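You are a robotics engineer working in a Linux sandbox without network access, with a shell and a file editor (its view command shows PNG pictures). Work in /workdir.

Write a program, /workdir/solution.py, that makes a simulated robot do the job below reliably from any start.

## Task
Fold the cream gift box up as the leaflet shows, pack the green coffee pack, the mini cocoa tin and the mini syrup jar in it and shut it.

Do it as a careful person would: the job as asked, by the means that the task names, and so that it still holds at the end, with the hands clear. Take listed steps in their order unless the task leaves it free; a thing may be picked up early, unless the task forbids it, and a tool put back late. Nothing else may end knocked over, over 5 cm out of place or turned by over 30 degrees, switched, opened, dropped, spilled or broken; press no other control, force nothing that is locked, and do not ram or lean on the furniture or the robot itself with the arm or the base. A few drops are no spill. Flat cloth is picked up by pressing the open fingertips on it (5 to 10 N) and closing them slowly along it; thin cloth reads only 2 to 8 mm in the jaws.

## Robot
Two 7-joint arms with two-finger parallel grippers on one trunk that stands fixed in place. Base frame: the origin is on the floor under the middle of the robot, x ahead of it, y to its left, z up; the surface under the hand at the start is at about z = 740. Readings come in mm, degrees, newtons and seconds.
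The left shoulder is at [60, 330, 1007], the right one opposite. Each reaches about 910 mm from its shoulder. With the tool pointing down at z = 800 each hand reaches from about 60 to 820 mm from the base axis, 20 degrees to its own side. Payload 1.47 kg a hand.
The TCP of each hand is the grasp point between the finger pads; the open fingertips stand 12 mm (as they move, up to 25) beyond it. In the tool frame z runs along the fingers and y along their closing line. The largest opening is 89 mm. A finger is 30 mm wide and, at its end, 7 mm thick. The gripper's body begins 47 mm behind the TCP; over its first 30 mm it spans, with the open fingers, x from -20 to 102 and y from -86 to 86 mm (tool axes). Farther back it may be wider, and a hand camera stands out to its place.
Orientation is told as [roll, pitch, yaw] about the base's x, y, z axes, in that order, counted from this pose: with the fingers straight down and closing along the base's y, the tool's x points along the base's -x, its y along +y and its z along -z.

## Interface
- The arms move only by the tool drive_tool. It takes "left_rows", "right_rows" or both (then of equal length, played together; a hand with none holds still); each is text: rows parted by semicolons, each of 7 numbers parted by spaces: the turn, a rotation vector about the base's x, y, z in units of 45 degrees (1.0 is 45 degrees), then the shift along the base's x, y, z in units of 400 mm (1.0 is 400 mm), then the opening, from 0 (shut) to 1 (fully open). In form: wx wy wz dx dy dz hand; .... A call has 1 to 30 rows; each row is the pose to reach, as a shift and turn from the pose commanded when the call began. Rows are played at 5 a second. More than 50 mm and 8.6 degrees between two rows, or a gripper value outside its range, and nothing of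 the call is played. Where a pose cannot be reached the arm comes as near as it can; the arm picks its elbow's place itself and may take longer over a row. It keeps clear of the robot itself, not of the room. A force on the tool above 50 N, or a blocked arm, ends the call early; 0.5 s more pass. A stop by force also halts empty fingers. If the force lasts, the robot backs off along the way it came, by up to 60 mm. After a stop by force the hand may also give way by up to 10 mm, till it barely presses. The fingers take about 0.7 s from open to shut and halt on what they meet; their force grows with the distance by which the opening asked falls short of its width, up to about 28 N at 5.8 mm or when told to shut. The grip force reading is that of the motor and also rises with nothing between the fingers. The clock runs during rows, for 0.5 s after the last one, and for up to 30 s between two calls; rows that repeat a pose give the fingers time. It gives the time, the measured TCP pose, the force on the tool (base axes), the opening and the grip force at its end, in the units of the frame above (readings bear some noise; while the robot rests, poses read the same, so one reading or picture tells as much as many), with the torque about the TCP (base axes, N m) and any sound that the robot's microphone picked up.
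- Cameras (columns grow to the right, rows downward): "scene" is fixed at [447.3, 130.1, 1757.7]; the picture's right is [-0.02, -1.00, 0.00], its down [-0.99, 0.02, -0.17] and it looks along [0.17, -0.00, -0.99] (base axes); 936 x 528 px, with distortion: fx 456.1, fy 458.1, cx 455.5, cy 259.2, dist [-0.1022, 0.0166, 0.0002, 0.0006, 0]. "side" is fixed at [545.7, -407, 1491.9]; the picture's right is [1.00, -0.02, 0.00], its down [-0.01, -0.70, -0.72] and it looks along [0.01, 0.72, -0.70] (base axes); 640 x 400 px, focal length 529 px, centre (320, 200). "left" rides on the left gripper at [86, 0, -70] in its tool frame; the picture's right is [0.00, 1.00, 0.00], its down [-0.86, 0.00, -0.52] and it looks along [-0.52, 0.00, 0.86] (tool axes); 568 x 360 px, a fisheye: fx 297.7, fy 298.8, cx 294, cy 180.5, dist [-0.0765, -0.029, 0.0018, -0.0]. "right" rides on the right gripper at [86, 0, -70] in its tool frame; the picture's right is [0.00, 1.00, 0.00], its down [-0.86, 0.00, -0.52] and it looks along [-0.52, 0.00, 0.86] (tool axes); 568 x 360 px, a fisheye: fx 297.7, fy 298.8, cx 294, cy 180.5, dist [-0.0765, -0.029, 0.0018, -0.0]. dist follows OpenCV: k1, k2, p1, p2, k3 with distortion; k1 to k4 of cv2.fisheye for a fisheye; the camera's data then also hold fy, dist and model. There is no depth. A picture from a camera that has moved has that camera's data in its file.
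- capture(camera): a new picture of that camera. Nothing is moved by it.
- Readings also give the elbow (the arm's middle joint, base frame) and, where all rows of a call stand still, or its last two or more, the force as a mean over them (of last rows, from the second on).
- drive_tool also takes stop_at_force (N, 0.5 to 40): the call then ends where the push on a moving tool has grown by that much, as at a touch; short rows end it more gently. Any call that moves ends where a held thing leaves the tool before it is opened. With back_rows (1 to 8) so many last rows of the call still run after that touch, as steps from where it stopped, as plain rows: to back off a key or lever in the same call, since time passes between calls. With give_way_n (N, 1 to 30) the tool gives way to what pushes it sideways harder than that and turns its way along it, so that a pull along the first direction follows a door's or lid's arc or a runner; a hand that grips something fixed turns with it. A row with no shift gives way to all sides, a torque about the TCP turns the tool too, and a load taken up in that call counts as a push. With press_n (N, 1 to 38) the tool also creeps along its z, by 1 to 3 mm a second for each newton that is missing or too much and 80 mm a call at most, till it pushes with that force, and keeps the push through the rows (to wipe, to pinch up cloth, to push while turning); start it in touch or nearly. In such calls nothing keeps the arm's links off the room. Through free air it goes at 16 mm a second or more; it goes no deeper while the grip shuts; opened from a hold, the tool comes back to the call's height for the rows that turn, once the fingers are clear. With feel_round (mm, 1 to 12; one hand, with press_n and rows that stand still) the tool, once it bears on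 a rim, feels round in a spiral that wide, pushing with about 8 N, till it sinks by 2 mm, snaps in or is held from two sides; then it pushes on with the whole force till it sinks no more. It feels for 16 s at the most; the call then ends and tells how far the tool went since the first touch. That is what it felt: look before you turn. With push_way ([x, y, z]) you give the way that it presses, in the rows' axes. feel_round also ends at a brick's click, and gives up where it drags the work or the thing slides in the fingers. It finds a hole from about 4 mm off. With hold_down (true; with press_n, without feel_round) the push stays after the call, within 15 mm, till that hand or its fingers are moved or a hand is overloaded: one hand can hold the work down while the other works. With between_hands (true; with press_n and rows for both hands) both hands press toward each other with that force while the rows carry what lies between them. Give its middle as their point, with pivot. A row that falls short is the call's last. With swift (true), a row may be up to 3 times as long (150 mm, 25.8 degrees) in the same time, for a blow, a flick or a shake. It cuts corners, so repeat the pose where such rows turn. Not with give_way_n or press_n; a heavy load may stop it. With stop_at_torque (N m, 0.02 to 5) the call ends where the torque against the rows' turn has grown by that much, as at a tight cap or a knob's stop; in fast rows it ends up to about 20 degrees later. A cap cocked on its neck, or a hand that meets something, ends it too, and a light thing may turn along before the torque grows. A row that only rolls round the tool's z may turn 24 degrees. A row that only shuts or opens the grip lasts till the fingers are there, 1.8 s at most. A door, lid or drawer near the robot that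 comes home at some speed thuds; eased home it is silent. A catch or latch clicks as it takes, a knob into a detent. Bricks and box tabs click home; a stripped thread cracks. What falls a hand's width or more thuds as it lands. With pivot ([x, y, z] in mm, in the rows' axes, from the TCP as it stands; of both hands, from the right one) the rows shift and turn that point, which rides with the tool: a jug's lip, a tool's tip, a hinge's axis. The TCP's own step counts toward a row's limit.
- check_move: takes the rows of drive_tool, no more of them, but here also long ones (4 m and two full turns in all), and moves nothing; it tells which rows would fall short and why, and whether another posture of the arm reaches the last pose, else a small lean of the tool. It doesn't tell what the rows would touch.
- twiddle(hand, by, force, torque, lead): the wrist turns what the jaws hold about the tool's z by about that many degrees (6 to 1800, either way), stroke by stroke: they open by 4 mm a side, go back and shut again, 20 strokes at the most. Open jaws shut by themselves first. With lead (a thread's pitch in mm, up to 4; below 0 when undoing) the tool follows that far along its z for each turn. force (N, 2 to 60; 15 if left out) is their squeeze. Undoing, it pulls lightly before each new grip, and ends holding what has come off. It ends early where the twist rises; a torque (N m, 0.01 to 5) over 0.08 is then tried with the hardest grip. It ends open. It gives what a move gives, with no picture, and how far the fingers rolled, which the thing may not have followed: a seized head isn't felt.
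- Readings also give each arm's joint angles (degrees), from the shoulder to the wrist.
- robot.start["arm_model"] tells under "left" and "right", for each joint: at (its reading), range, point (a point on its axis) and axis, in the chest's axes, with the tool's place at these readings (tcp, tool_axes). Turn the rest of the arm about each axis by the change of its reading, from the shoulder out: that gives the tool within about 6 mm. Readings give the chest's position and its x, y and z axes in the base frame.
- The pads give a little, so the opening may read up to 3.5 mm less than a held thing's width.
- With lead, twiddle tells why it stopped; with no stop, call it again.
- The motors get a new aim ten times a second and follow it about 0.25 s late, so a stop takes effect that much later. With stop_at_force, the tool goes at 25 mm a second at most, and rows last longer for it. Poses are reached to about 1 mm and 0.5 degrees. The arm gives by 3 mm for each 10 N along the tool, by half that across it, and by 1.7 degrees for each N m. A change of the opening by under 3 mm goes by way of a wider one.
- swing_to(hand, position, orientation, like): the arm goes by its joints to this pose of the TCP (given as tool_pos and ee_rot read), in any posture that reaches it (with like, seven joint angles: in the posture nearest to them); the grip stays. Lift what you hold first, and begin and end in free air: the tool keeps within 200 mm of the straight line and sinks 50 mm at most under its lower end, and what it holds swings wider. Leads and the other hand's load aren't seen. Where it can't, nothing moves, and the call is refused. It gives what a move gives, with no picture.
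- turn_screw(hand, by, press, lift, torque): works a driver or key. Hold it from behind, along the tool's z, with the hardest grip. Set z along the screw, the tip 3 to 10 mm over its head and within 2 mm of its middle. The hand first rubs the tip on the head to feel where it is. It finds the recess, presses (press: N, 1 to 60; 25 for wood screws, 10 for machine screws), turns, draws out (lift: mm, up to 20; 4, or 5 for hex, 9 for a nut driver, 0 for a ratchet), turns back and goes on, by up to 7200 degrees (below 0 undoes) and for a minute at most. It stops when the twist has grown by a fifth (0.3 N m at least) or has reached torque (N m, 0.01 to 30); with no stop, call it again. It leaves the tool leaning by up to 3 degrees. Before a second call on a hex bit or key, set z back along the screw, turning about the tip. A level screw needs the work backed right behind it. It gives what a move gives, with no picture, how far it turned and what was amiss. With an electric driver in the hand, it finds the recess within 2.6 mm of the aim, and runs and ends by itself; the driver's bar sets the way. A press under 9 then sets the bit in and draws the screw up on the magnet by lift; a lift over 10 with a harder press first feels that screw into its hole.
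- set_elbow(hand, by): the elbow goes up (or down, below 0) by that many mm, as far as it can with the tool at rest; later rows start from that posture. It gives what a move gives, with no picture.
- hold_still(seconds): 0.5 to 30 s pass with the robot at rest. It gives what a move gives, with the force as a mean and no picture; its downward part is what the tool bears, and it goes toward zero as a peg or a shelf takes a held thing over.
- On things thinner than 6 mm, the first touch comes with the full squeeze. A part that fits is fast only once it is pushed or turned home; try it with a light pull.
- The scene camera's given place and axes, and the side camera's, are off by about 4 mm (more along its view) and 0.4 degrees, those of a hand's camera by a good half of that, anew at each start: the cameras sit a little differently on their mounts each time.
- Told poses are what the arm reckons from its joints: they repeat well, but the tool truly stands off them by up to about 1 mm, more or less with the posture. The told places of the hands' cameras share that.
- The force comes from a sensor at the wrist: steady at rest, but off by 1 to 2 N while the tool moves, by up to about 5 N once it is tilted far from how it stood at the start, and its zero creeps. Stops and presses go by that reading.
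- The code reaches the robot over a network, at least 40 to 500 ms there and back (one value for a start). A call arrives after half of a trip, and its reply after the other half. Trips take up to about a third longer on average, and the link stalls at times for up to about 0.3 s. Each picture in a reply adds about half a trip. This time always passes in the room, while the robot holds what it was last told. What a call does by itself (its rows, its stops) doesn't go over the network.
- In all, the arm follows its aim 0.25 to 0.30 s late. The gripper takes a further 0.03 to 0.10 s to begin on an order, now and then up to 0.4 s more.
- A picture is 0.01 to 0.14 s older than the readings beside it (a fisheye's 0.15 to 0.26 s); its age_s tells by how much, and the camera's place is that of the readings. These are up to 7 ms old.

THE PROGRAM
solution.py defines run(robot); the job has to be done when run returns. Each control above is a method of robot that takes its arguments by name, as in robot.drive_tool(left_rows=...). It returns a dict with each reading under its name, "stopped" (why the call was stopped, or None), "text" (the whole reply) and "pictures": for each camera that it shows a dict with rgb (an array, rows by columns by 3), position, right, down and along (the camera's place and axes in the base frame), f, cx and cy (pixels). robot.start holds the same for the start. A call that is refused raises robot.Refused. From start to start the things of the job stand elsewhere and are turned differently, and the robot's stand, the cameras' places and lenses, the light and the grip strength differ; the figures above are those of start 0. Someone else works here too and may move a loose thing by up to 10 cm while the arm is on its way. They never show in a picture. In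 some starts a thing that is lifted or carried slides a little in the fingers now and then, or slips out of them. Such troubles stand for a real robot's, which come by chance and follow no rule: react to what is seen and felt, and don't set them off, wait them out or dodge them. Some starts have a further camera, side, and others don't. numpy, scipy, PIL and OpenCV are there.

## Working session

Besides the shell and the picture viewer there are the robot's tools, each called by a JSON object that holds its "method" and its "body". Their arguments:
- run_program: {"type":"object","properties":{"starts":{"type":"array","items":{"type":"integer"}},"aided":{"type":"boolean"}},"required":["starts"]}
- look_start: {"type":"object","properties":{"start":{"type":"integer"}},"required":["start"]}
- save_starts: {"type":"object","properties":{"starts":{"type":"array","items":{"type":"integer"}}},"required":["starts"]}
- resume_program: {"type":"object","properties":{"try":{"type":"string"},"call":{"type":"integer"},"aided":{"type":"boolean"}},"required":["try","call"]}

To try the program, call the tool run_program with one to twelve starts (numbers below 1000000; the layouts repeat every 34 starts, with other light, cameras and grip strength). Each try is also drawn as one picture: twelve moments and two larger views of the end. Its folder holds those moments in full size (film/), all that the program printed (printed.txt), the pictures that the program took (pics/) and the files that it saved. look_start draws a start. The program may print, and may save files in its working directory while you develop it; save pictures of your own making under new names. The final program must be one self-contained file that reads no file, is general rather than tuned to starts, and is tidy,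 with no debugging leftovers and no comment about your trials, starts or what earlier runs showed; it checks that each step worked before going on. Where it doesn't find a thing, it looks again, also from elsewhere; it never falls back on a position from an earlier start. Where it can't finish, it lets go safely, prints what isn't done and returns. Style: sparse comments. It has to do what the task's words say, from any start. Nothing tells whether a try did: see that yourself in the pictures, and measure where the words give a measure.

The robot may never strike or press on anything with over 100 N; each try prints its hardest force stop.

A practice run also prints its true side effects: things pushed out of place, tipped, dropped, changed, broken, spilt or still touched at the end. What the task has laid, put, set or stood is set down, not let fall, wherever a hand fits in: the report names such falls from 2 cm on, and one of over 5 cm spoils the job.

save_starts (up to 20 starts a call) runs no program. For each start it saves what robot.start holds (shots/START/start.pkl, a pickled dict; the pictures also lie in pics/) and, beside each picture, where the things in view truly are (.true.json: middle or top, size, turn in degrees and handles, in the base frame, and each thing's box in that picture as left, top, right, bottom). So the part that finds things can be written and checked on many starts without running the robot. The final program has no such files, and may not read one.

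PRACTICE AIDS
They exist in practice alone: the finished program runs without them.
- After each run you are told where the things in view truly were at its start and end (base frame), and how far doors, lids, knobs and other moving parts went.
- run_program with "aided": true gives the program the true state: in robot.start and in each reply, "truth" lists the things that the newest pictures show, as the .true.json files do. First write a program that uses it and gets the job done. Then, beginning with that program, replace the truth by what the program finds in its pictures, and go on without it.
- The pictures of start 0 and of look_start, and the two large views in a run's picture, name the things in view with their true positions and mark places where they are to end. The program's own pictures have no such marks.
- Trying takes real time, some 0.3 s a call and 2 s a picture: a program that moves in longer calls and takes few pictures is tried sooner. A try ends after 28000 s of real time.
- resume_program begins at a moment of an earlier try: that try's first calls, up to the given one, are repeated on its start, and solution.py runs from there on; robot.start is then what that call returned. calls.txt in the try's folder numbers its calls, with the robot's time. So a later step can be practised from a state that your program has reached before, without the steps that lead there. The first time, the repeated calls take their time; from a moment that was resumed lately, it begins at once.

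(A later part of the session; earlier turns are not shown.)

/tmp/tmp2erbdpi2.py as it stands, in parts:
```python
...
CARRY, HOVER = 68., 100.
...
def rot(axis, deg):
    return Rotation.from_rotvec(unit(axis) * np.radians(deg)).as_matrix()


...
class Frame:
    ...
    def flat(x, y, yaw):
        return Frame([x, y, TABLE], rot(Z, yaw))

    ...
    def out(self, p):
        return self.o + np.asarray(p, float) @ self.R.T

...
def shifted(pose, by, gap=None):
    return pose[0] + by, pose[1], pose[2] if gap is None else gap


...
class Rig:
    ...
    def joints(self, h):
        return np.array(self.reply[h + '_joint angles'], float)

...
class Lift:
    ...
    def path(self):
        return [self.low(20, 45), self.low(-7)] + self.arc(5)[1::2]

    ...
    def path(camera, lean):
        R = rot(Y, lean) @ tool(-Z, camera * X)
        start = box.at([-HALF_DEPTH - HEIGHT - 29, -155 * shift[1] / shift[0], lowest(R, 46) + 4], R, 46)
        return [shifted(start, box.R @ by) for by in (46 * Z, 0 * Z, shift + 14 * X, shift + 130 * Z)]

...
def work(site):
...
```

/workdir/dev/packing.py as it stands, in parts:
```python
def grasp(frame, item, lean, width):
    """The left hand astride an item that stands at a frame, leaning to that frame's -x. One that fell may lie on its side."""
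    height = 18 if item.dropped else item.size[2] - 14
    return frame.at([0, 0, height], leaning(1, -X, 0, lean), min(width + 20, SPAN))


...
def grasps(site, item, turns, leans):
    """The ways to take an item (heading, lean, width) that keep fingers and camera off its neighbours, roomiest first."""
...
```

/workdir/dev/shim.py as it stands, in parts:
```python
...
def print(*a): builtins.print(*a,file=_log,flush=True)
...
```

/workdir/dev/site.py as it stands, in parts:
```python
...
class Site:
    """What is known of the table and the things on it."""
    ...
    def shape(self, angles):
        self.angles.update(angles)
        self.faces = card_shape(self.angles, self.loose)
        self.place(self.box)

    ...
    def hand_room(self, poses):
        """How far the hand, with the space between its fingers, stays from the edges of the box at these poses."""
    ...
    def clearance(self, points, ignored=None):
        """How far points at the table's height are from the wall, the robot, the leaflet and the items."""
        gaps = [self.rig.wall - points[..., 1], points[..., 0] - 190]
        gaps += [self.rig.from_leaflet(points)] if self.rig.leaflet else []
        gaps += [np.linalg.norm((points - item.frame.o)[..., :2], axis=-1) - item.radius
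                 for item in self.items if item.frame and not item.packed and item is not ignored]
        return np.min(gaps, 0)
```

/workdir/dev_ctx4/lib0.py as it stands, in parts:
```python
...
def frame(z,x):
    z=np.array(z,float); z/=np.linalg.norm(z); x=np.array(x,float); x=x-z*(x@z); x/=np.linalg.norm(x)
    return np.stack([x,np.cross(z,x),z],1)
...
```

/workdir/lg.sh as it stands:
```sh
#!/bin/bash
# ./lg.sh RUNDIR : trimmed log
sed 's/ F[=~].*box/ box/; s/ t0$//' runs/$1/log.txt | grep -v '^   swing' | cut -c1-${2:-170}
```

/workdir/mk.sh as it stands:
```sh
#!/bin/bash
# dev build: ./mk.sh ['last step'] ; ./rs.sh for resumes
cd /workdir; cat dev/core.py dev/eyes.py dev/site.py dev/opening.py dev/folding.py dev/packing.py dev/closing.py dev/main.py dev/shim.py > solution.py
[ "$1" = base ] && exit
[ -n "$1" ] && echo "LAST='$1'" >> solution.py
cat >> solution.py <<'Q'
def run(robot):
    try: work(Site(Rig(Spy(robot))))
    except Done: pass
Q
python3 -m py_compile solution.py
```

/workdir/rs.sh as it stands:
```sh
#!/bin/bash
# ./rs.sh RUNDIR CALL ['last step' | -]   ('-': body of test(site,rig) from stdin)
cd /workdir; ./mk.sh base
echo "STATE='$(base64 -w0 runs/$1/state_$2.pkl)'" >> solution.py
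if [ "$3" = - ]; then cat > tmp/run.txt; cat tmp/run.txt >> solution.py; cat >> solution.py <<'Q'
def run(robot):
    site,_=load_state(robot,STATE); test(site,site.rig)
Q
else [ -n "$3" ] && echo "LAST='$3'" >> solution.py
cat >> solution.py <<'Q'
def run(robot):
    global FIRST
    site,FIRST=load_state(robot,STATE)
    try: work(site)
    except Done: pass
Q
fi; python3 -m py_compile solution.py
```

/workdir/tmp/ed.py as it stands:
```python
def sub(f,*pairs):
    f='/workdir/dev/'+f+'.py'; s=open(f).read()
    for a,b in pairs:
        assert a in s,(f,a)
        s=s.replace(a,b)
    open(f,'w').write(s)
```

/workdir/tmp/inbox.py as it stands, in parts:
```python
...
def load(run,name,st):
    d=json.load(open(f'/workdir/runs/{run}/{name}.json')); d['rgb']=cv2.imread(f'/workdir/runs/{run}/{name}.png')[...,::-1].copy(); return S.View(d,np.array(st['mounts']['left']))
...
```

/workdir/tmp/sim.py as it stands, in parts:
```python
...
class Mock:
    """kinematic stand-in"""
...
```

{"method": "resume_program", "body": {"try": "072_start329", "call": 297, "aided": true}}

```text
start 329: the program ran to its end; ended at 679 s after 90 calls; force stops 0; side effects: none; picture: runs/079_start329/film.png
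truly, at the start (base frame, mm): cream gift box middle [515.0, 46.0, 741.0], turned -99.0 degrees; green coffee pack middle [745.0, 361.0, 756.0], turned -112.0 degrees; cream gift box inside top [519.0, 45.0, 743.0], turned -99.0 degrees; mini cocoa tin middle [596.0, 288.0, 758.0], turned 69.0 degrees; mini syrup jar middle [566.0, 378.0, 760.0], turned 48.0 degrees; cream gift box front wall middle [439.0, 58.0, 741.0], turned to 0.0 degrees (shut 90.0, open 0.0); cream gift box right front ear middle [422.0, -53.0, 741.0], turned to -0.0 degrees (shut 90.0, open 0.0); cream gift box right outer wall middle [496.0, -71.0, 741.0], turned to -0.0 degrees (shut 90.0, open 0.0); cream gift box right wall top middle [491.0, -100.0, 741.0], turned to -0.0 degrees (shut 90.0, open 0.0); cream gift box back wall middle [591.0, 34.0, 741.0], turned to -0.0 degrees (shut 90.0, open 0.0); cream gift box right inner wall middle [487.0, -128.0, 741.0], turned to 0.0 degrees (shut 90.0, open 0.0); cream gift box right back ear middle [572.0, -77.0, 741.0], turned to 0.0 degrees (shut 90.0, open 0.0); cream gift box left front ear middle [457.0, 169.0, 741.0], turned to -0.0 degrees (shut 90.0, open 0.0); cream gift box left outer wall middle [533.0, 164.0, 741.0], turned to -0.0 degrees (shut 90.0, open 0.0); cream gift box left back ear middle [607.0, 145.0, 741.0], turned to 0.0 degrees (shut 90.0, open 0.0); cream gift box left wall top middle [538.0, 192.0, 741.0], turned to -0.0 degrees (shut 90.0, open 0.0)
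truly, at the end (base frame, mm): cream gift box middle [473.0, -39.0, 741.0], turned -89.0 degrees; green coffee pack middle [474.0, 7.0, 759.0], turned 92.0 degrees; cream gift box inside top [477.0, -39.0, 743.0], turned -89.0 degrees; mini cocoa tin middle [495.0, -47.0, 761.0], turned 102.0 degrees; mini syrup jar middle [460.0, -83.0, 763.0], turned 17.0 degrees; cream gift box right wall top middle [475.0, -129.0, 792.0], turned to 92.4 degrees (shut 90.0, open 0.0); cream gift box front wall middle [419.0, -40.0, 767.0], turned to 84.4 degrees (shut 90.0, open 0.0); cream gift box lid middle [533.0, -38.0, 842.0], turned to -0.0 degrees (shut 90.0, open 0.0); cream gift box right inner wall middle [474.0, -126.0, 768.0], turned to 86.8 degrees (shut 90.0, open 0.0); cream gift box right lid wing middle [535.0, -138.0, 843.0], turned to 0.1 degrees (shut 90.0, open 0.0); cream gift box right outer wall middle [475.0, -133.0, 767.0], turned to 89.4 degrees (shut 90.0, open 0.0); cream gift box tuck flap middle [540.0, -38.0, 913.0], turned to -0.4 degrees (shut 90.0, open 0.0); cream gift box back wall middle [527.0, -38.0, 767.0], turned to 84.9 degrees (shut 90.0, open 0.0); cream gift box left wall top middle [471.0, 51.0, 792.0], turned to 92.1 degrees (shut 90.0, open 0.0); cream gift box left front ear middle [439.0, 50.0, 768.0], turned to 89.4 degrees (shut 90.0, open 0.0); cream gift box left inner wall middle [471.0, 47.0, 768.0], turned to 87.1 degrees (shut 90.0, open 0.0)
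truly, parts that move: cream gift box front wall turns from 90 (shut) to 0 (open) degrees: 0 at the start, 0 to 84.4 on the way, 84.4 at the end; cream gift box right front ear turns from 90 (shut) to 0 (open) degrees: -0 at the start, -0 to 89.4 on the way, 89.4 at the end; cream gift box right outer wall turns from 90 (shut) to 0 (open) degrees: -0 at the start, -0 to 89.4 on the way, 89.4 at the end; cream gift box right wall top turns from 90 (shut) to 0 (open) degrees: -0 at the start, -0 to 92.4 on the way, 92.4 at the end; cream gift box back wall turns from 90 (shut) to 0 (open) degrees: -0 at the start, -0 to 84.9 on the way, 84.9 at the end; cream gift box right inner wall turns from 90 (shut) to 0 (open) degrees: 0 at the start, 0 to 86.8 on the way, 86.8 at the end; cream gift box right back ear turns from 90 (shut) to 0 (open) degrees: 0 at the start, 0 to 89.4 on the way, 89.4 at the end; cream gift box left front ear turns from 90 (shut) to 0 (open) degrees: -0 at the start, -0 to 89.4 on the way, 89.4 at the end
```

```bash
cd /workdir && ./lg.sh 079_start329 | head -50
```

```text
== pack the cocoa tin c297 t539 box[472, -36, 741] 0
locate [470.9 -37. ] 0.5 share 0.89/0.90 c299 t539 box[472, -36, 741] 0
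spot cocoa tin [469.8  85.4] 12 0.69 c300 t539 box[472, -36, 741] 0
plan 0 least 35 swing L c300 t539 F[-0.9  0.4 -0.8] gap40.2/0.1 box[472, -36, 741] 0
spot cocoa tin [470.5  85.7] -8 0.62 c304 t549 box[472, -36, 741] 0
   ! call 306 stopped in row 4 (left hand): the force on the tool changed by as much as was asked; the c {}
resync 23.9 L c306 t553 F[-0.3 -0.5 -0.7] gap64.4/0.1 box[473, -39, 741] 1
Trouble in the step "pack the cocoa tin": a move was stopped: stopped in row 4 (left hand): the force on the tool changed by as much as was asked; the commanded pose now 
plan 0 least 67 swing L c307 t555 F[-0.6 -0.2 -0.9] gap64.4/0.1 box[473, -39, 741] 1
== pack the cocoa tin c310 t563 box[473, -39, 741] 1
locate [471.4 -40.4] 1.2 share 0.90/0.90 c312 t563 box[473, -39, 741] 1
spot cocoa tin [469.6  85.3] 10 0.75 c313 t563 box[473, -39, 741] 1
plan 0 least 34 swing L c313 t563 F[-0.5 -0.1 -1.1] gap39.5/0.1 box[473, -39, 741] 1
spot cocoa tin [470.5  85.1] -1 0.65 c317 t573 box[473, -39, 741] 1
take cocoa tin L c320 t580 F[-0.4  0.6 -0.7] gap44.1/22.3 box[473, -39, 741] 1
down at -2.0 L c335 t599 F[-1.3 -1.1  3.5] gap44.1/22.2 box[473, -39, 741] 1
spot cocoa tin [462.9 218.1] 4 0.57 c338 t604 box[473, -39, 741] 1
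plan 0 least 8 L c338 t604 F[-0.8 -1.1 -1.3] gap51.4/0.1 box[473, -39, 741] 1
spot cocoa tin [464.  218.1] 0 1.00 c340 t609 box[473, -39, 741] 1
take cocoa tin L c343 t616 F[-0.5 -0.4 -0.9] gap43.0/21.8 box[473, -39, 741] 1
locate [471.9 -39.1] 0.7 share 0.23/0.22 c346 t618 box[473, -39, 741] 1
down at 8.0 L c355 t632 F[-0.6 -0.5  3.4] gap43.0/21.9 box[473, -39, 741] 1
== pack the syrup jar c357 t635 box[473, -39, 741] 1
locate [472.3 -39.6] 1.2 share 0.42/0.38 c359 t635 box[473, -39, 741] 1
spot syrup jar [564.8 377.2] 33 0.74 c360 t635 box[473, -39, 741] 1
plan 0 least 23 swing L c360 t635 F[-0.7 -0.3 -1.1] gap50.0/0.0 box[473, -39, 741] 1
spot syrup jar [564.  376.4] 19 0.53 c364 t646 box[473, -39, 741] 1
take syrup jar L c367 t652 F[-0.6 -0.5 -0.9] gap39.5/22.0 box[473, -39, 741] 1
locate [471.8 -39. ] 0.7 share 0.60/0.60 c370 t656 box[473, -39, 741] 1
down at -2.0 L c384 t675 F[-1.4  0.5  2.9] gap39.5/22.0 box[473, -39, 741] 1
```

```bash
cd /workdir && python3 - <<'E'
import sys; sys.path.insert(0,'/workdir/tmp')
from mock import *
import json
from scipy.spatial.transform import Rotation
d=pickle.load(open('/workdir/runs/072_start329/state_297.pkl','rb'))
s=S.Site(S.Rig(Mock(pickle.load(open('/workdir/shots/329/start.pkl','rb'))))); s.box=S.Frame.flat(470.9,-37,.5); s.loose=d['loose']; s.shape(d['angles'])
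for l in open('/workdir/runs/079_start329/joints.txt'):
    r=json.loads(l)
    if r[0] in (305,306,318,319):
        p=(np.array(r[2]),Rotation.from_euler('xyz',r[3],degrees=True).as_matrix()@S.DOWN,r[6]); print(r[0],r[2],r[3],r[6],[round(s.hand_room([S.shifted(p,-k*Z)]),1) for k in (0,5,10,20,30)])
it=s.items[1]; it.dropped=True
for h in range(-120,121,15): print(h,[round(s.hand_room([S.shifted(S.grasp(S.Frame.flat(470,85.4,h),it,l,44),u*Z) for u in range(0,101,10)]),1) for l in (5,16,26,40)])
E
```

```text
305 [463.9, 96.7, 822.4] [-0.3, -40.0, -59.3] 64.4 [np.float64(13.3), np.float64(11.1), np.float64(8.1), np.float64(3.1), np.float64(2.8)]
306 [464.9, 96.8, 797.3] [-0.3, -40.0, -59.3] 64.4 [np.float64(-0.4), np.float64(2.5), np.float64(3.1), np.float64(8.0), np.float64(9.4)]
318 [470.5, 94.3, 825.0] [-0.1, -28.0, -89.0] 64.4 [np.float64(9.7), np.float64(-0.3), np.float64(-0.5), np.float64(1.5), np.float64(1.4)]
319 [470.0, 94.5, 775.3] [0.0, -27.9, -89.0] 64.4 [np.float64(7.3), np.float64(9.7), np.float64(12.0), np.float64(10.7), np.float64(15.4)]
-120 [np.float64(-34.2), np.float64(-34.2), np.float64(-31.2), np.float64(-17.9)]
-105 [np.float64(-27.8), np.float64(-27.4), np.float64(-17.5), np.float64(-2.6)]
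-90 [np.float64(-25.3), np.float64(-13.0), np.float64(-2.5), np.float64(12.1)]
-75 [np.float64(-11.3), np.float64(0.4), np.float64(4.3), np.float64(7.5)]
-60 [np.float64(-3.2), np.float64(-3.0), np.float64(0.2), np.float64(2.5)]
-45 [np.float64(-8.3), np.float64(-6.6), np.float64(-6.6), np.float64(-3.2)]
-30 [np.float64(-12.3), np.float64(-10.5), np.float64(-10.5), np.float64(-8.8)]
-15 [np.float64(-14.4), np.float64(-14.2), np.float64(-14.2), np.float64(-12.6)]
0 [np.float64(-14.9), np.float64(-14.1), np.float64(-14.2), np.float64(-34.9)]
15 [np.float64(-13.7), np.float64(-15.0), np.float64(-42.5), np.float64(-58.2)]
30 [np.float64(-13.6), np.float64(-14.8), np.float64(-59.7), np.float64(-66.6)]
45 [np.float64(-10.9), np.float64(-27.3), np.float64(-60.4), np.float64(-69.3)]
60 [np.float64(-15.7), np.float64(-26.0), np.float64(-53.7), np.float64(-68.0)]
75 [np.float64(-20.0), np.float64(-25.7), np.float64(-46.7), np.float64(-53.4)]
90 [np.float64(-26.3), np.float64(-26.7), np.float64(-29.3), np.float64(-30.6)]
105 [np.float64(-39.6), np.float64(-45.5), np.float64(-52.8), np.float64(-67.1)]
120 [np.float64(-53.2), np.float64(-62.3), np.float64(-69.9), np.float64(-70.0)]
```

```bash
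cd /workdir && python3 - <<'E'
import sys; sys.path.insert(0,'tmp')
from ed import sub
sub('packing',("""        room = min(site.clearance(frame.out(points), item).min(), site.rig.wall - knuckles[:, 1].max())
        descent = [shifted(grasp(frame, item, lean, width), up * Z) for up in np.linspace(0, HOVER, 11)]
        if room > 0 and site.hand_room(descent) > 2:
""","""        descent = [shifted(grasp(frame, item, lean, width), up * Z) for up in np.linspace(0, HOVER, 11)]
        room = min(site.clearance(frame.out(points), item).min(), site.rig.wall - knuckles[:, 1].max(), site.hand_room(descent) - 4)
        if room > 0:
"""))
E
python3 - <<'E'
import sys; sys.path.insert(0,'/workdir/tmp')
from mock import *
d=pickle.load(open('/workdir/runs/072_start329/state_297.pkl','rb'))
s=S.Site(S.Rig(Mock(pickle.load(open('/workdir/shots/329/start.pkl','rb'))))); s.box=S.Frame.flat(470.9,-37,0); s.loose=d['loose']; s.shape(d['angles'])
it=s.items[0]; it.dropped=True
for x,y,a in((0,0,0),(-10,20,0),(10,20,0),(0,45,0),(0,52,0),(0,20,20),(0,20,-20),(0,20,35)):
    it.frame=s.box.sub([x,y,0],rot(Z,a)); print((x,y,a),S.grasps(s,it,(0,180),(16,26)),S.grasps(s,it,(0,90,180,270),(5,16,28,40)))
E
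cd /workdir; ./rs.sh 072_start325 356 - <<'E'
def test(site,rig):
    global FIRST,LAST
    FIRST='fold the left wing'
    rig.wall-=2
    site.home=Frame.flat(483,58,0)
    work(site)
E
```

```text
(0, 0, 0) [(np.float64(0.0), 16, 42), (np.float64(0.0), 26, 42)] [(np.float64(0.0), 5, 42), (np.float64(0.0), 16, 42), (np.float64(0.0), 28, 42)]
(-10, 20, 0) [(np.float64(0.0), 16, 42), (np.float64(0.0), 26, 42)] [(np.float64(0.0), 5, 42), (np.float64(0.0), 16, 42), (np.float64(0.0), 28, 42)]
(10, 20, 0) [(np.float64(0.0), 16, 42)] [(np.float64(0.0), 5, 42), (np.float64(0.0), 16, 42)]
(0, 45, 0) [] []
(0, 52, 0) [] []
(0, 20, 20) [(np.float64(20.0), 16, 42)] [(np.float64(20.0), 5, 42), (np.float64(20.0), 16, 42)]
(0, 20, -20) [(np.float64(-20.0), 16, 42)] [(np.float64(-20.0), 16, 42), (np.float64(-20.0), 5, 42)]
(0, 20, 35) [] []
```

{"method": "resume_program", "body": {"try": "072_start325", "call": 356, "aided": true}}

```text
start 325: the program ran to its end; ended at 717 s after 72 calls; force stops 0; side effects: none; picture: runs/080_start325/film.png
truly, at the start (base frame, mm): cream gift box middle [580.0, 211.0, 741.0], turned -98.0 degrees; green coffee pack middle [652.0, 534.0, 756.0], turned -42.0 degrees; cream gift box inside top [584.0, 210.0, 743.0], turned -98.0 degrees; mini cocoa tin middle [545.0, 525.0, 758.0], turned -31.0 degrees; mini syrup jar middle [538.0, 446.0, 760.0], turned 15.0 degrees; cream gift box right front ear middle [491.0, 109.0, 741.0], turned to -0.0 degrees (shut 90.0, open 0.0); cream gift box right inner wall middle [557.0, 36.0, 741.0], turned to 0.0 degrees (shut 90.0, open 0.0); cream gift box right wall top middle [561.0, 64.0, 741.0], turned to -0.0 degrees (shut 90.0, open 0.0); cream gift box right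 outer wall middle [565.0, 93.0, 741.0], turned to -0.0 degrees (shut 90.0, open 0.0); cream gift box right back ear middle [641.0, 90.0, 741.0], turned to 0.0 degrees (shut 90.0, open 0.0); cream gift box front wall middle [504.0, 221.0, 741.0], turned to 0.0 degrees (shut 90.0, open 0.0); cream gift box left front ear middle [520.0, 332.0, 741.0], turned to -0.0 degrees (shut 90.0, open 0.0); cream gift box left inner wall middle [603.0, 385.0, 741.0], turned to 0.0 degrees (shut 90.0, open 0.0); cream gift box left wall top middle [600.0, 357.0, 741.0], turned to -0.0 degrees (shut 90.0, open 0.0); cream gift box back wall middle [657.0, 201.0, 741.0], turned to -0.0 degrees (shut 90.0, open 0.0); cream gift box right lid wing middle [719.0, 91.0, 741.0], turned to 0.0 degrees (shut 90.0, open 0.0)
truly, at the end (base frame, mm): cream gift box middle [474.0, 60.0, 741.0], turned -84.0 degrees; green coffee pack middle [472.0, 111.0, 759.0], turned -85.0 degrees; cream gift box inside top [478.0, 60.0, 743.0], turned -84.0 degrees; mini cocoa tin middle [497.0, 55.0, 761.0], turned -85.0 degrees; mini syrup jar middle [465.0, 12.0, 763.0], turned -6.0 degrees; cream gift box left wall top middle [465.0, 150.0, 792.0], turned to 91.5 degrees (shut 90.0, open 0.0); cream gift box left front ear middle [433.0, 146.0, 768.0], turned to 89.4 degrees (shut 90.0, open 0.0); cream gift box left outer wall middle [465.0, 153.0, 767.0], turned to 89.4 degrees (shut 90.0, open 0.0); cream gift box left lid wing middle [466.0, 142.0, 773.0], turned to 89.2 degrees (shut 90.0, open 0.0); cream gift box left inner wall middle [465.0, 146.0, 768.0], turned to 87.7 degrees (shut 90.0, open 0.0); cream gift box left back ear middle [494.0, 153.0, 765.0], turned to 89.4 degrees (shut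 90.0, open 0.0); cream gift box lid middle [475.0, 60.0, 792.0], turned to 90.0 degrees (shut 90.0, open 0.0); cream gift box tuck flap middle [425.0, 55.0, 769.0], turned to 89.0 degrees (shut 90.0, open 0.0); cream gift box front wall middle [420.0, 54.0, 767.0], turned to 84.4 degrees (shut 90.0, open 0.0); cream gift box back wall middle [525.0, 65.0, 767.0], turned to 90.9 degrees (shut 90.0, open 0.0); cream gift box right wall top middle [483.0, -30.0, 792.0], turned to 93.3 degrees (shut 90.0, open 0.0)
truly, parts that move: cream gift box right front ear turns from 90 (shut) to 0 (open) degrees: -0 at the start, -0 to 153.4 on the way, 89.4 at the end; cream gift box right inner wall turns from 90 (shut) to 0 (open) degrees: 0 at the start, 0 to 108.5 on the way, 85.9 at the end; cream gift box right wall top turns from 90 (shut) to 0 (open) degrees: -0 at the start, -0 to 95.6 on the way, 93.3 at the end; cream gift box right outer wall turns from 90 (shut) to 0 (open) degrees: -0 at the start, -0 to 90.5 on the way, 89.4 at the end; cream gift box right back ear turns from 90 (shut) to 0 (open) degrees: 0 at the start, -0.8 to 150.5 on the way, 89.4 at the end; cream gift box front wall turns from 90 (shut) to 0 (open) degrees: 0 at the start, 0 to 92.2 on the way, 84.4 at the end; cream gift box left front ear turns from 90 (shut) to 0 (open) degrees: -0 at the start, -0 to 152.4 on the way, 89.4 at the end; cream gift box left inner wall turns from 90 (shut) to 0 (open) degrees: 0 at the start, 0 to 108.3 on the way, 87.7 at the end
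```

```bash
cd /workdir && ./lg.sh 080_start325 | head -50; grep -v '^   swing' runs/074_start325/log.txt | sed -n '/== fold the right wing/,/== shut/p' | sed 's/F[=~].*tuck/tuck/' | cut -c1-170
```

```text
== fold the left wing c356 t584 box[487, 58, 741] 0
locate [488.5  58.3] 0.4 share 0.96/0.93 c358 t584 box[487, 58, 741] 0
plan 2 least 24 swing R c358 t584 F[0.8 0.  0.8] gap40.0/0.1 box[487, 58, 741] 0
take tuck flap R c363 t599 F[ 1.3 -0.1  1. ] gap2.8/25.4 box[489, 58, 742] 0 t1
plan 0 least 41 swing L c364 t600 F[0.8 0.  0.4] gap40.0/0.1 box[490, 59, 741] 0
wing L c368 t610 F[-3.5  2.3  1.6] gap0.0/22.6 box[490, 57, 742] 0
plan 0 least 46 swing R c372 t616 F[1.2 0.3 0.8] gap23.9/0.1 box[489, 58, 741] 0
plan 0 least 45 L c375 t624 F[0.5 0.  0.6] gap0.0/22.5 box[489, 58, 741] 0
gauge left wing 89 (11/1) c379 t629 box[489, 58, 741] 0
== shut the lid c379 t629 box[489, 58, 741] 0
locate [489.3  58.5] 0.8 share 0.90/0.90 c381 t629 box[489, 58, 741] 0
plan 0 least 66 L c381 t629 F[0.7 0.1 0.1] gap88.8/0.1 box[489, 58, 741] 0
plan 0 least 50 R c382 t634 F[0.5 0.2 0.6] gap40.0/0.1 box[489, 58, 741] 0
plan 0 least 25 swing L c383 t638 F[0.8 0.4 0.4] gap40.0/0.0 box[489, 58, 741] 0
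lid R c389 t652 F[-3.1 -0.2  3.6] gap34.0/1.4 box[494, 59, 741] 0
lid R c390 t654 F[-6.7 -0.9  7.7] gap38.4/6.6 box[496, 60, 741] 1
lid R c391 t655 F[-4.1  0.1  5.7] gap41.6/1.8 box[496, 60, 741] 1
lid R c392 t656 F[2.1 0.2 2.4] gap61.2/2.3 box[490, 59, 741] 1
lid R c393 t658 F[1.7 0.7 2.9] gap60.7/1.7 box[490, 59, 741] 1
lid R c394 t659 F[-2.3 -4.7 16.5] gap62.3/5.1 box[490, 59, 741] 1
plan 0 least 28 swing R c397 t664 F[ 1.1 -0.1  1.4] gap66.5/0.0 box[475, 60, 741] 5
plan 0 least 66 L c400 t670 F[ 1.  -0.1  0.1] gap0.0/23.1 box[474, 60, 741] 5
locate [474.6  60.3] 5.0 share 0.64/0.66 c404 t674 box[474, 60, 741] 5
lid angle 48 [52.3 51.9 52.2 53.1 54.7 51.4 52.6 53.9] c404 t674 box[474, 60, 741] 5
Trouble in the step "shut the lid": the lid did not stay shut
plan 0 least 47 swing L c404 t674 F[1.  0.3 0.1] gap88.8/0.0 box[474, 60, 741] 5
== shut the lid c407 t681 box[474, 60, 741] 5
locate [475.2  60.3] 5.1 share 0.64/0.64 c409 t681 box[474, 60, 741] 5
plan 0 least 35 R c409 t681 F[0.5 0.4 0.8] gap40.0/0.1 box[474, 60, 741] 5
plan 0 least 36 L c410 t685 F[1.  0.1 0.1] gap40.0/0.1 box[474, 60, 741] 5
lid R c414 t694 F[-3.5 -0.3  2.6] gap33.6/1.8 box[476, 60, 741] 5
lid R c415 t696 F[-2.9  0.   2.1] gap36.1/1.9 box[476, 60, 741] 5
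lid R c416 t697 F[-1.9  0.5  2. ] gap41.2/1.0 box[476, 60, 741] 5
lid R c417 t698 F[2.2 0.4 2. ] gap60.7/0.8 box[474, 60, 741] 6
lid R c418 t700 F[ 1.  -1.   3.3] gap60.7/1.0 box[474, 60, 741] 6
lid R c419 t700 F[ 1.1 -0.3  2.6] gap60.7/0.3 box[474, 60, 741] 6
plan 0 least 30 R c422 t705 F[0.6 0.1 0.5] gap65.5/0.2 box[474, 60, 741] 6
plan 0 least 64 L c423 t709 F[0.7 0.5 0.4] gap0.0/22.4 box[474, 60, 741] 6
locate [474.6  60.1] 6.0 share 0.76/0.77 c427 t712 box[474, 60, 741] 6
lid angle 88 [70.5 69.3 67.9 60.6 58.5 54.  56.9 58.9] c427 t712 box[474, 60, 741] 6
plan 0 least 46 L c427 t712 F[0.8 0.2 0.2] gap88.3/0.1 box[474, 60, 741] 6
The box is folded, packed and shut.
== fold the right wing c327 t511 tuck=54 Lfe=89 Lbe=89 Lo=89 Lt=90 Li=89 Rfe~89 Rbe~89 Ro~89 Rt=92 Ri~87 box[480, 53, 741] 0 t0
locate [480.   54.5] 0.2 share 0.50/0.49 c329 t511 tuck=54 Lfe=89 Lbe=89 Lo=89 Lt=90 Li=89 Rfe~89 Rbe~89 Ro~89 Rt=92 Ri~87 box[480, 53, 741] 0 t0
plan 0 least 28 L c329 t511 F[0.5 0.3 0.1] gap23.7/0.0 tuck=54 Lfe=89 Lbe=89 Lo=89 Lt=90 Li=89 Rfe~89 Rbe~89 Ro~89 Rt=92 Ri~87 box[480, 53, 741] 0 t0
take tuck flap L c332 t520 F[0.3 0.  0.2] gap2.8/24.8 tuck=57 Lfe~89 Lbe~89 Lo~89 Lt~90 Li~89 Rfe=89 Rbe=89 Ro=89 Rt=92 Ri=87 box[480, 53, 741] 0 t0
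plan 0 least 36 R c333 t521 F[ 0.2 -0.1  0.5] gap29.9/0.1 tuck=58 Lfe~89 Lbe~89 Lo~89 Lt~90 Li~89 Rfe=89 Rbe=89 Ro=89 Rt=92 Ri=87 box[480, 53, 741] 0 t0
wing R c335 t530 F[-3.6 -3.   1.5] gap0.0/22.5 tuck=59 Lfe~89 Lbe~89 Lo~89 Lt~90 Li~89 Rfe=89 Rbe=89 Ro=89 Rt=92 Ri=87 Rw=172 box[481, 54, 742] 0 t0
plan 0 least 43 L c339 t536 F[0.6 0.3 0.1] gap23.9/0.1 tuck=54 Lfe~89 Lbe~89 Lo~89 Lt~90 Li~89 Rfe=89 Rbe=89 Ro=89 Rt=92 Ri=87 Rw=89 box[481, 54, 741] 0 t0
plan 0 least 78 L c340 t543 F[0.8 0.1 0.2] gap40.0/0.0 tuck=54 Lfe~89 Lbe~89 Lo~89 Lt~90 Li~89 Rfe=89 Rbe=89 Ro=89 Rt=92 Ri=87 Rw=89 box[481, 54, 741] 0 t0
gauge right wing 92 (10/0) c344 t546 tuck=54 Lfe~89 Lbe~89 Lo~89 Lt~90 Li~89 Rfe=89 Rbe=89 Ro=89 Rt=92 Ri=87 Rw=89 box[481, 54, 741] 0 t0
== fold the left wing c344 t546 tuck=54 Lfe~89 Lbe~89 Lo~89 Lt~90 Li~89 Rfe=89 Rbe=89 Ro=89 Rt=92 Ri=87 Rw=89 box[481, 54, 741] 0 t0
locate [480.3  54.3] 0.2 share 0.88/0.88 c346 t546 tuck=54 Lfe~89 Lbe~89 Lo~89 Lt~90 Li~89 Rfe=89 Rbe=89 Ro=89 Rt=92 Ri=87 Rw=89 box[481, 54, 741] 0 t0
plan 0 least 77 L c346 t546 F[0.8 0.4 0.6] gap88.8/0.0 tuck=54 Lfe~89 Lbe~89 Lo~89 Lt~90 Li~89 Rfe=89 Rbe=89 Ro=89 Rt=92 Ri=87 Rw=89 box[481, 54, 741] 0 t0
plan 2 least 26 swing R c347 t552 F[ 0.3 -0.3  0.4] gap0.0/22.3 tuck=54 Lfe~89 Lbe~89 Lo~89 Lt~90 Li~89 Rfe=89 Rbe=89 Ro=89 Rt=92 Ri=87 Rw=89 box[481, 54, 741] 0 t0
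take tuck flap R c352 t564 F[1.3 0.2 0.5] gap0.0/22.3 tuck=54 Lfe~89 Lbe~89 Lo~89 Lt~90 Li~89 Rfe=89 Rbe=89 Ro=89 Rt=92 Ri=87 Rw=89 box[460, 105, 741] 5 t0
Trouble in the step "fold the left wing": the tuck flap is not in the fingers: they read 0.0 mm
plan 0 least 44 swing R c354 t566 F[1.4 0.4 0.3] gap17.9/0.0 tuck=54 Lfe~89 Lbe~89 Lo~89 Lt~90 Li~89 Rfe=89 Rbe=89 Ro=89 Rt=92 Ri=87 Rw=89 box[460, 105, 741] 5 t0
== fold the left wing c357 t575 tuck=54 Lfe=89 Lbe=89 Lo=89 Lt=90 Li=89 Rfe~89 Rbe~89 Ro~89 Rt~92 Ri~87 Rw=89 box[460, 105, 741] 5 t0
locate [460.8 105.8] 4.9 share 0.52/0.52 c359 t575 tuck=54 Lfe=89 Lbe=89 Lo=89 Lt=90 Li=89 Rfe~89 Rbe~89 Ro~89 Rt~92 Ri~87 Rw=89 box[460, 105, 741] 5 t0
locate [461.8 105.8] 5.1 share 0.52/0.55 c361 t575 tuck=54 Lfe=89 Lbe=89 Lo=89 Lt=90 Li=89 Rfe~89 Rbe~89 Ro~89 Rt~92 Ri~87 Rw=89 box[460, 105, 741] 5 t0
plan 0 least 36 L c361 t575 F[0.8 0.4 0.4] gap40.0/0.1 tuck=54 Lfe=89 Lbe=89 Lo=89 Lt=90 Li=89 Rfe~89 Rbe~89 Ro~89 Rt~92 Ri~87 Rw=89 box[460, 105, 741] 5 t0
take side wall L c364 t584 F[0.7 0.7 0.7] gap9.7/27.9 tuck=54 Lfe=89 Lbe=89 Lo=90 Lt=90 Li=90 Rfe~89 Rbe~89 Ro~89 Rt~92 Ri=87 Rw~89 box[460, 105, 741] 5 t0
plan 0 least 53 L c368 t589 F[0.8 0.  0.1] gap23.7/0.1 tuck=54 Lfe=89 Lbe=89 Lo=89 Lt=89 Li=90 Rfe~89 Rbe~89 Ro~89 Rt~92 Ri~87 Rw=89 box[478, 54, 741] 0 t0
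locate [478.2  54. ] 0.3 share 0.65/0.71 c371 t593 tuck=54 Lfe=89 Lbe=89 Lo=89 Lt=89 Li=90 Rfe~89 Rbe~89 Ro~89 Rt~92 Ri~87 Rw=89 box[478, 54, 741] 0 t0
plan 2 least 26 swing R c371 t593 F[0.8 0.3 0.7] gap40.0/0.1 tuck=54 Lfe=89 Lbe=89 Lo=89 Lt=89 Li=90 Rfe~89 Rbe~89 Ro~89 Rt~92 Ri~87 Rw=89 box[478, 54, 741] 0 t0
take tuck flap R c376 t607 F[0.8 0.3 1.1] gap2.8/24.7 tuck=57 Lfe~89 Lbe~89 Lo~89 Lt~89 Li~90 Rfe=89 Rbe=89 Ro=89 Rt=92 Ri=87 Rw=89 box[480, 53, 742] 0 t0
plan 0 least 44 L c377 t607 F[0.8 0.1 0.4] gap39.6/0.1 tuck=57 Lfe~89 Lbe~89 Lo~89 Lt~89 Li~90 Rfe=89 Rbe=89 Ro=89 Rt=92 Ri=87 Rw=89 box[480, 53, 741] 0 t0
wing L c379 t616 F[-1.7  2.1  0.6] gap0.0/22.6 tuck=58 Lfe=89 Lbe=89 Lo=89 Lt=89 Li=90 Lw=172 Rfe~89 Rbe~89 Ro~89 Rt=92 Ri~87 Rw=89 box[481, 53, 741] 0 t0
plan 0 least 47 swing R c383 t622 F[0.8 0.4 0.7] gap23.9/0.0 tuck=54 Lfe=89 Lbe=89 Lo=89 Lt=89 Li=90 Lw=89 Rfe~89 Rbe~89 Ro~89 Rt=92 Ri=88 Rw=89 box[481, 54, 741] 0 t0
plan 0 least 52 L c386 t631 F[ 0.7 -0.1  0.1] gap0.0/23.2 tuck=54 Lfe=89 Lbe=89 Lo=89 Lt=89 Li=90 Lw=89 Rfe~89 Rbe~89 Ro~89 Rt~92 Ri~88 Rw=89 box[481, 54, 741] 0 t0
gauge left wing 89 (12/0) c390 t635 tuck=54 Lfe=89 Lbe=89 Lo=89 Lt=89 Li=90 Lw=89 Rfe~89 Rbe~89 Ro~89 Rt=92 Ri~88 Rw=89 box[481, 54, 741] 0 t0
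== shut the lid c390 t635 tuck=54 Lfe=89 Lbe=89 Lo=89 Lt=89 Li=90 Lw=89 Rfe~89 Rbe~89 Ro~89 Rt=92 Ri~88 Rw=89 box[481, 54, 741] 0 t0
```

```bash
cd /workdir; ls; wc -l dev/*.py; cat fin.py
```

```text
__pycache__
dev
dev_ctx11
dev_ctx4
fin.py
last.sh
lg.sh
mk.sh
mon.sh
pics
rs.sh
runs
shots
solution.py
start0
tmp
  122 dev/closing.py
  495 dev/core.py
  253 dev/eyes.py
  243 dev/folding.py
   56 dev/main.py
  290 dev/opening.py
  159 dev/packing.py
   99 dev/shim.py
  199 dev/site.py
 1916 total
import re,py_compile,subprocess
src=''.join(open('/workdir/dev/%s.py'%k).read() for k in 'core eyes site opening folding packing closing main'.split())
src=re.sub(r", lambda: note\([^()]*\)","",src)
src=re.sub(r"(?m)^ +note\(.*\)\n","",src)
assert 'note(' not in src
open('/workdir/solution.py','w').write(src)
py_compile.compile('/workdir/solution.py',doraise=True)
print(len(src.splitlines()),'lines', max(map(len,src.splitlines())),'max width')
```

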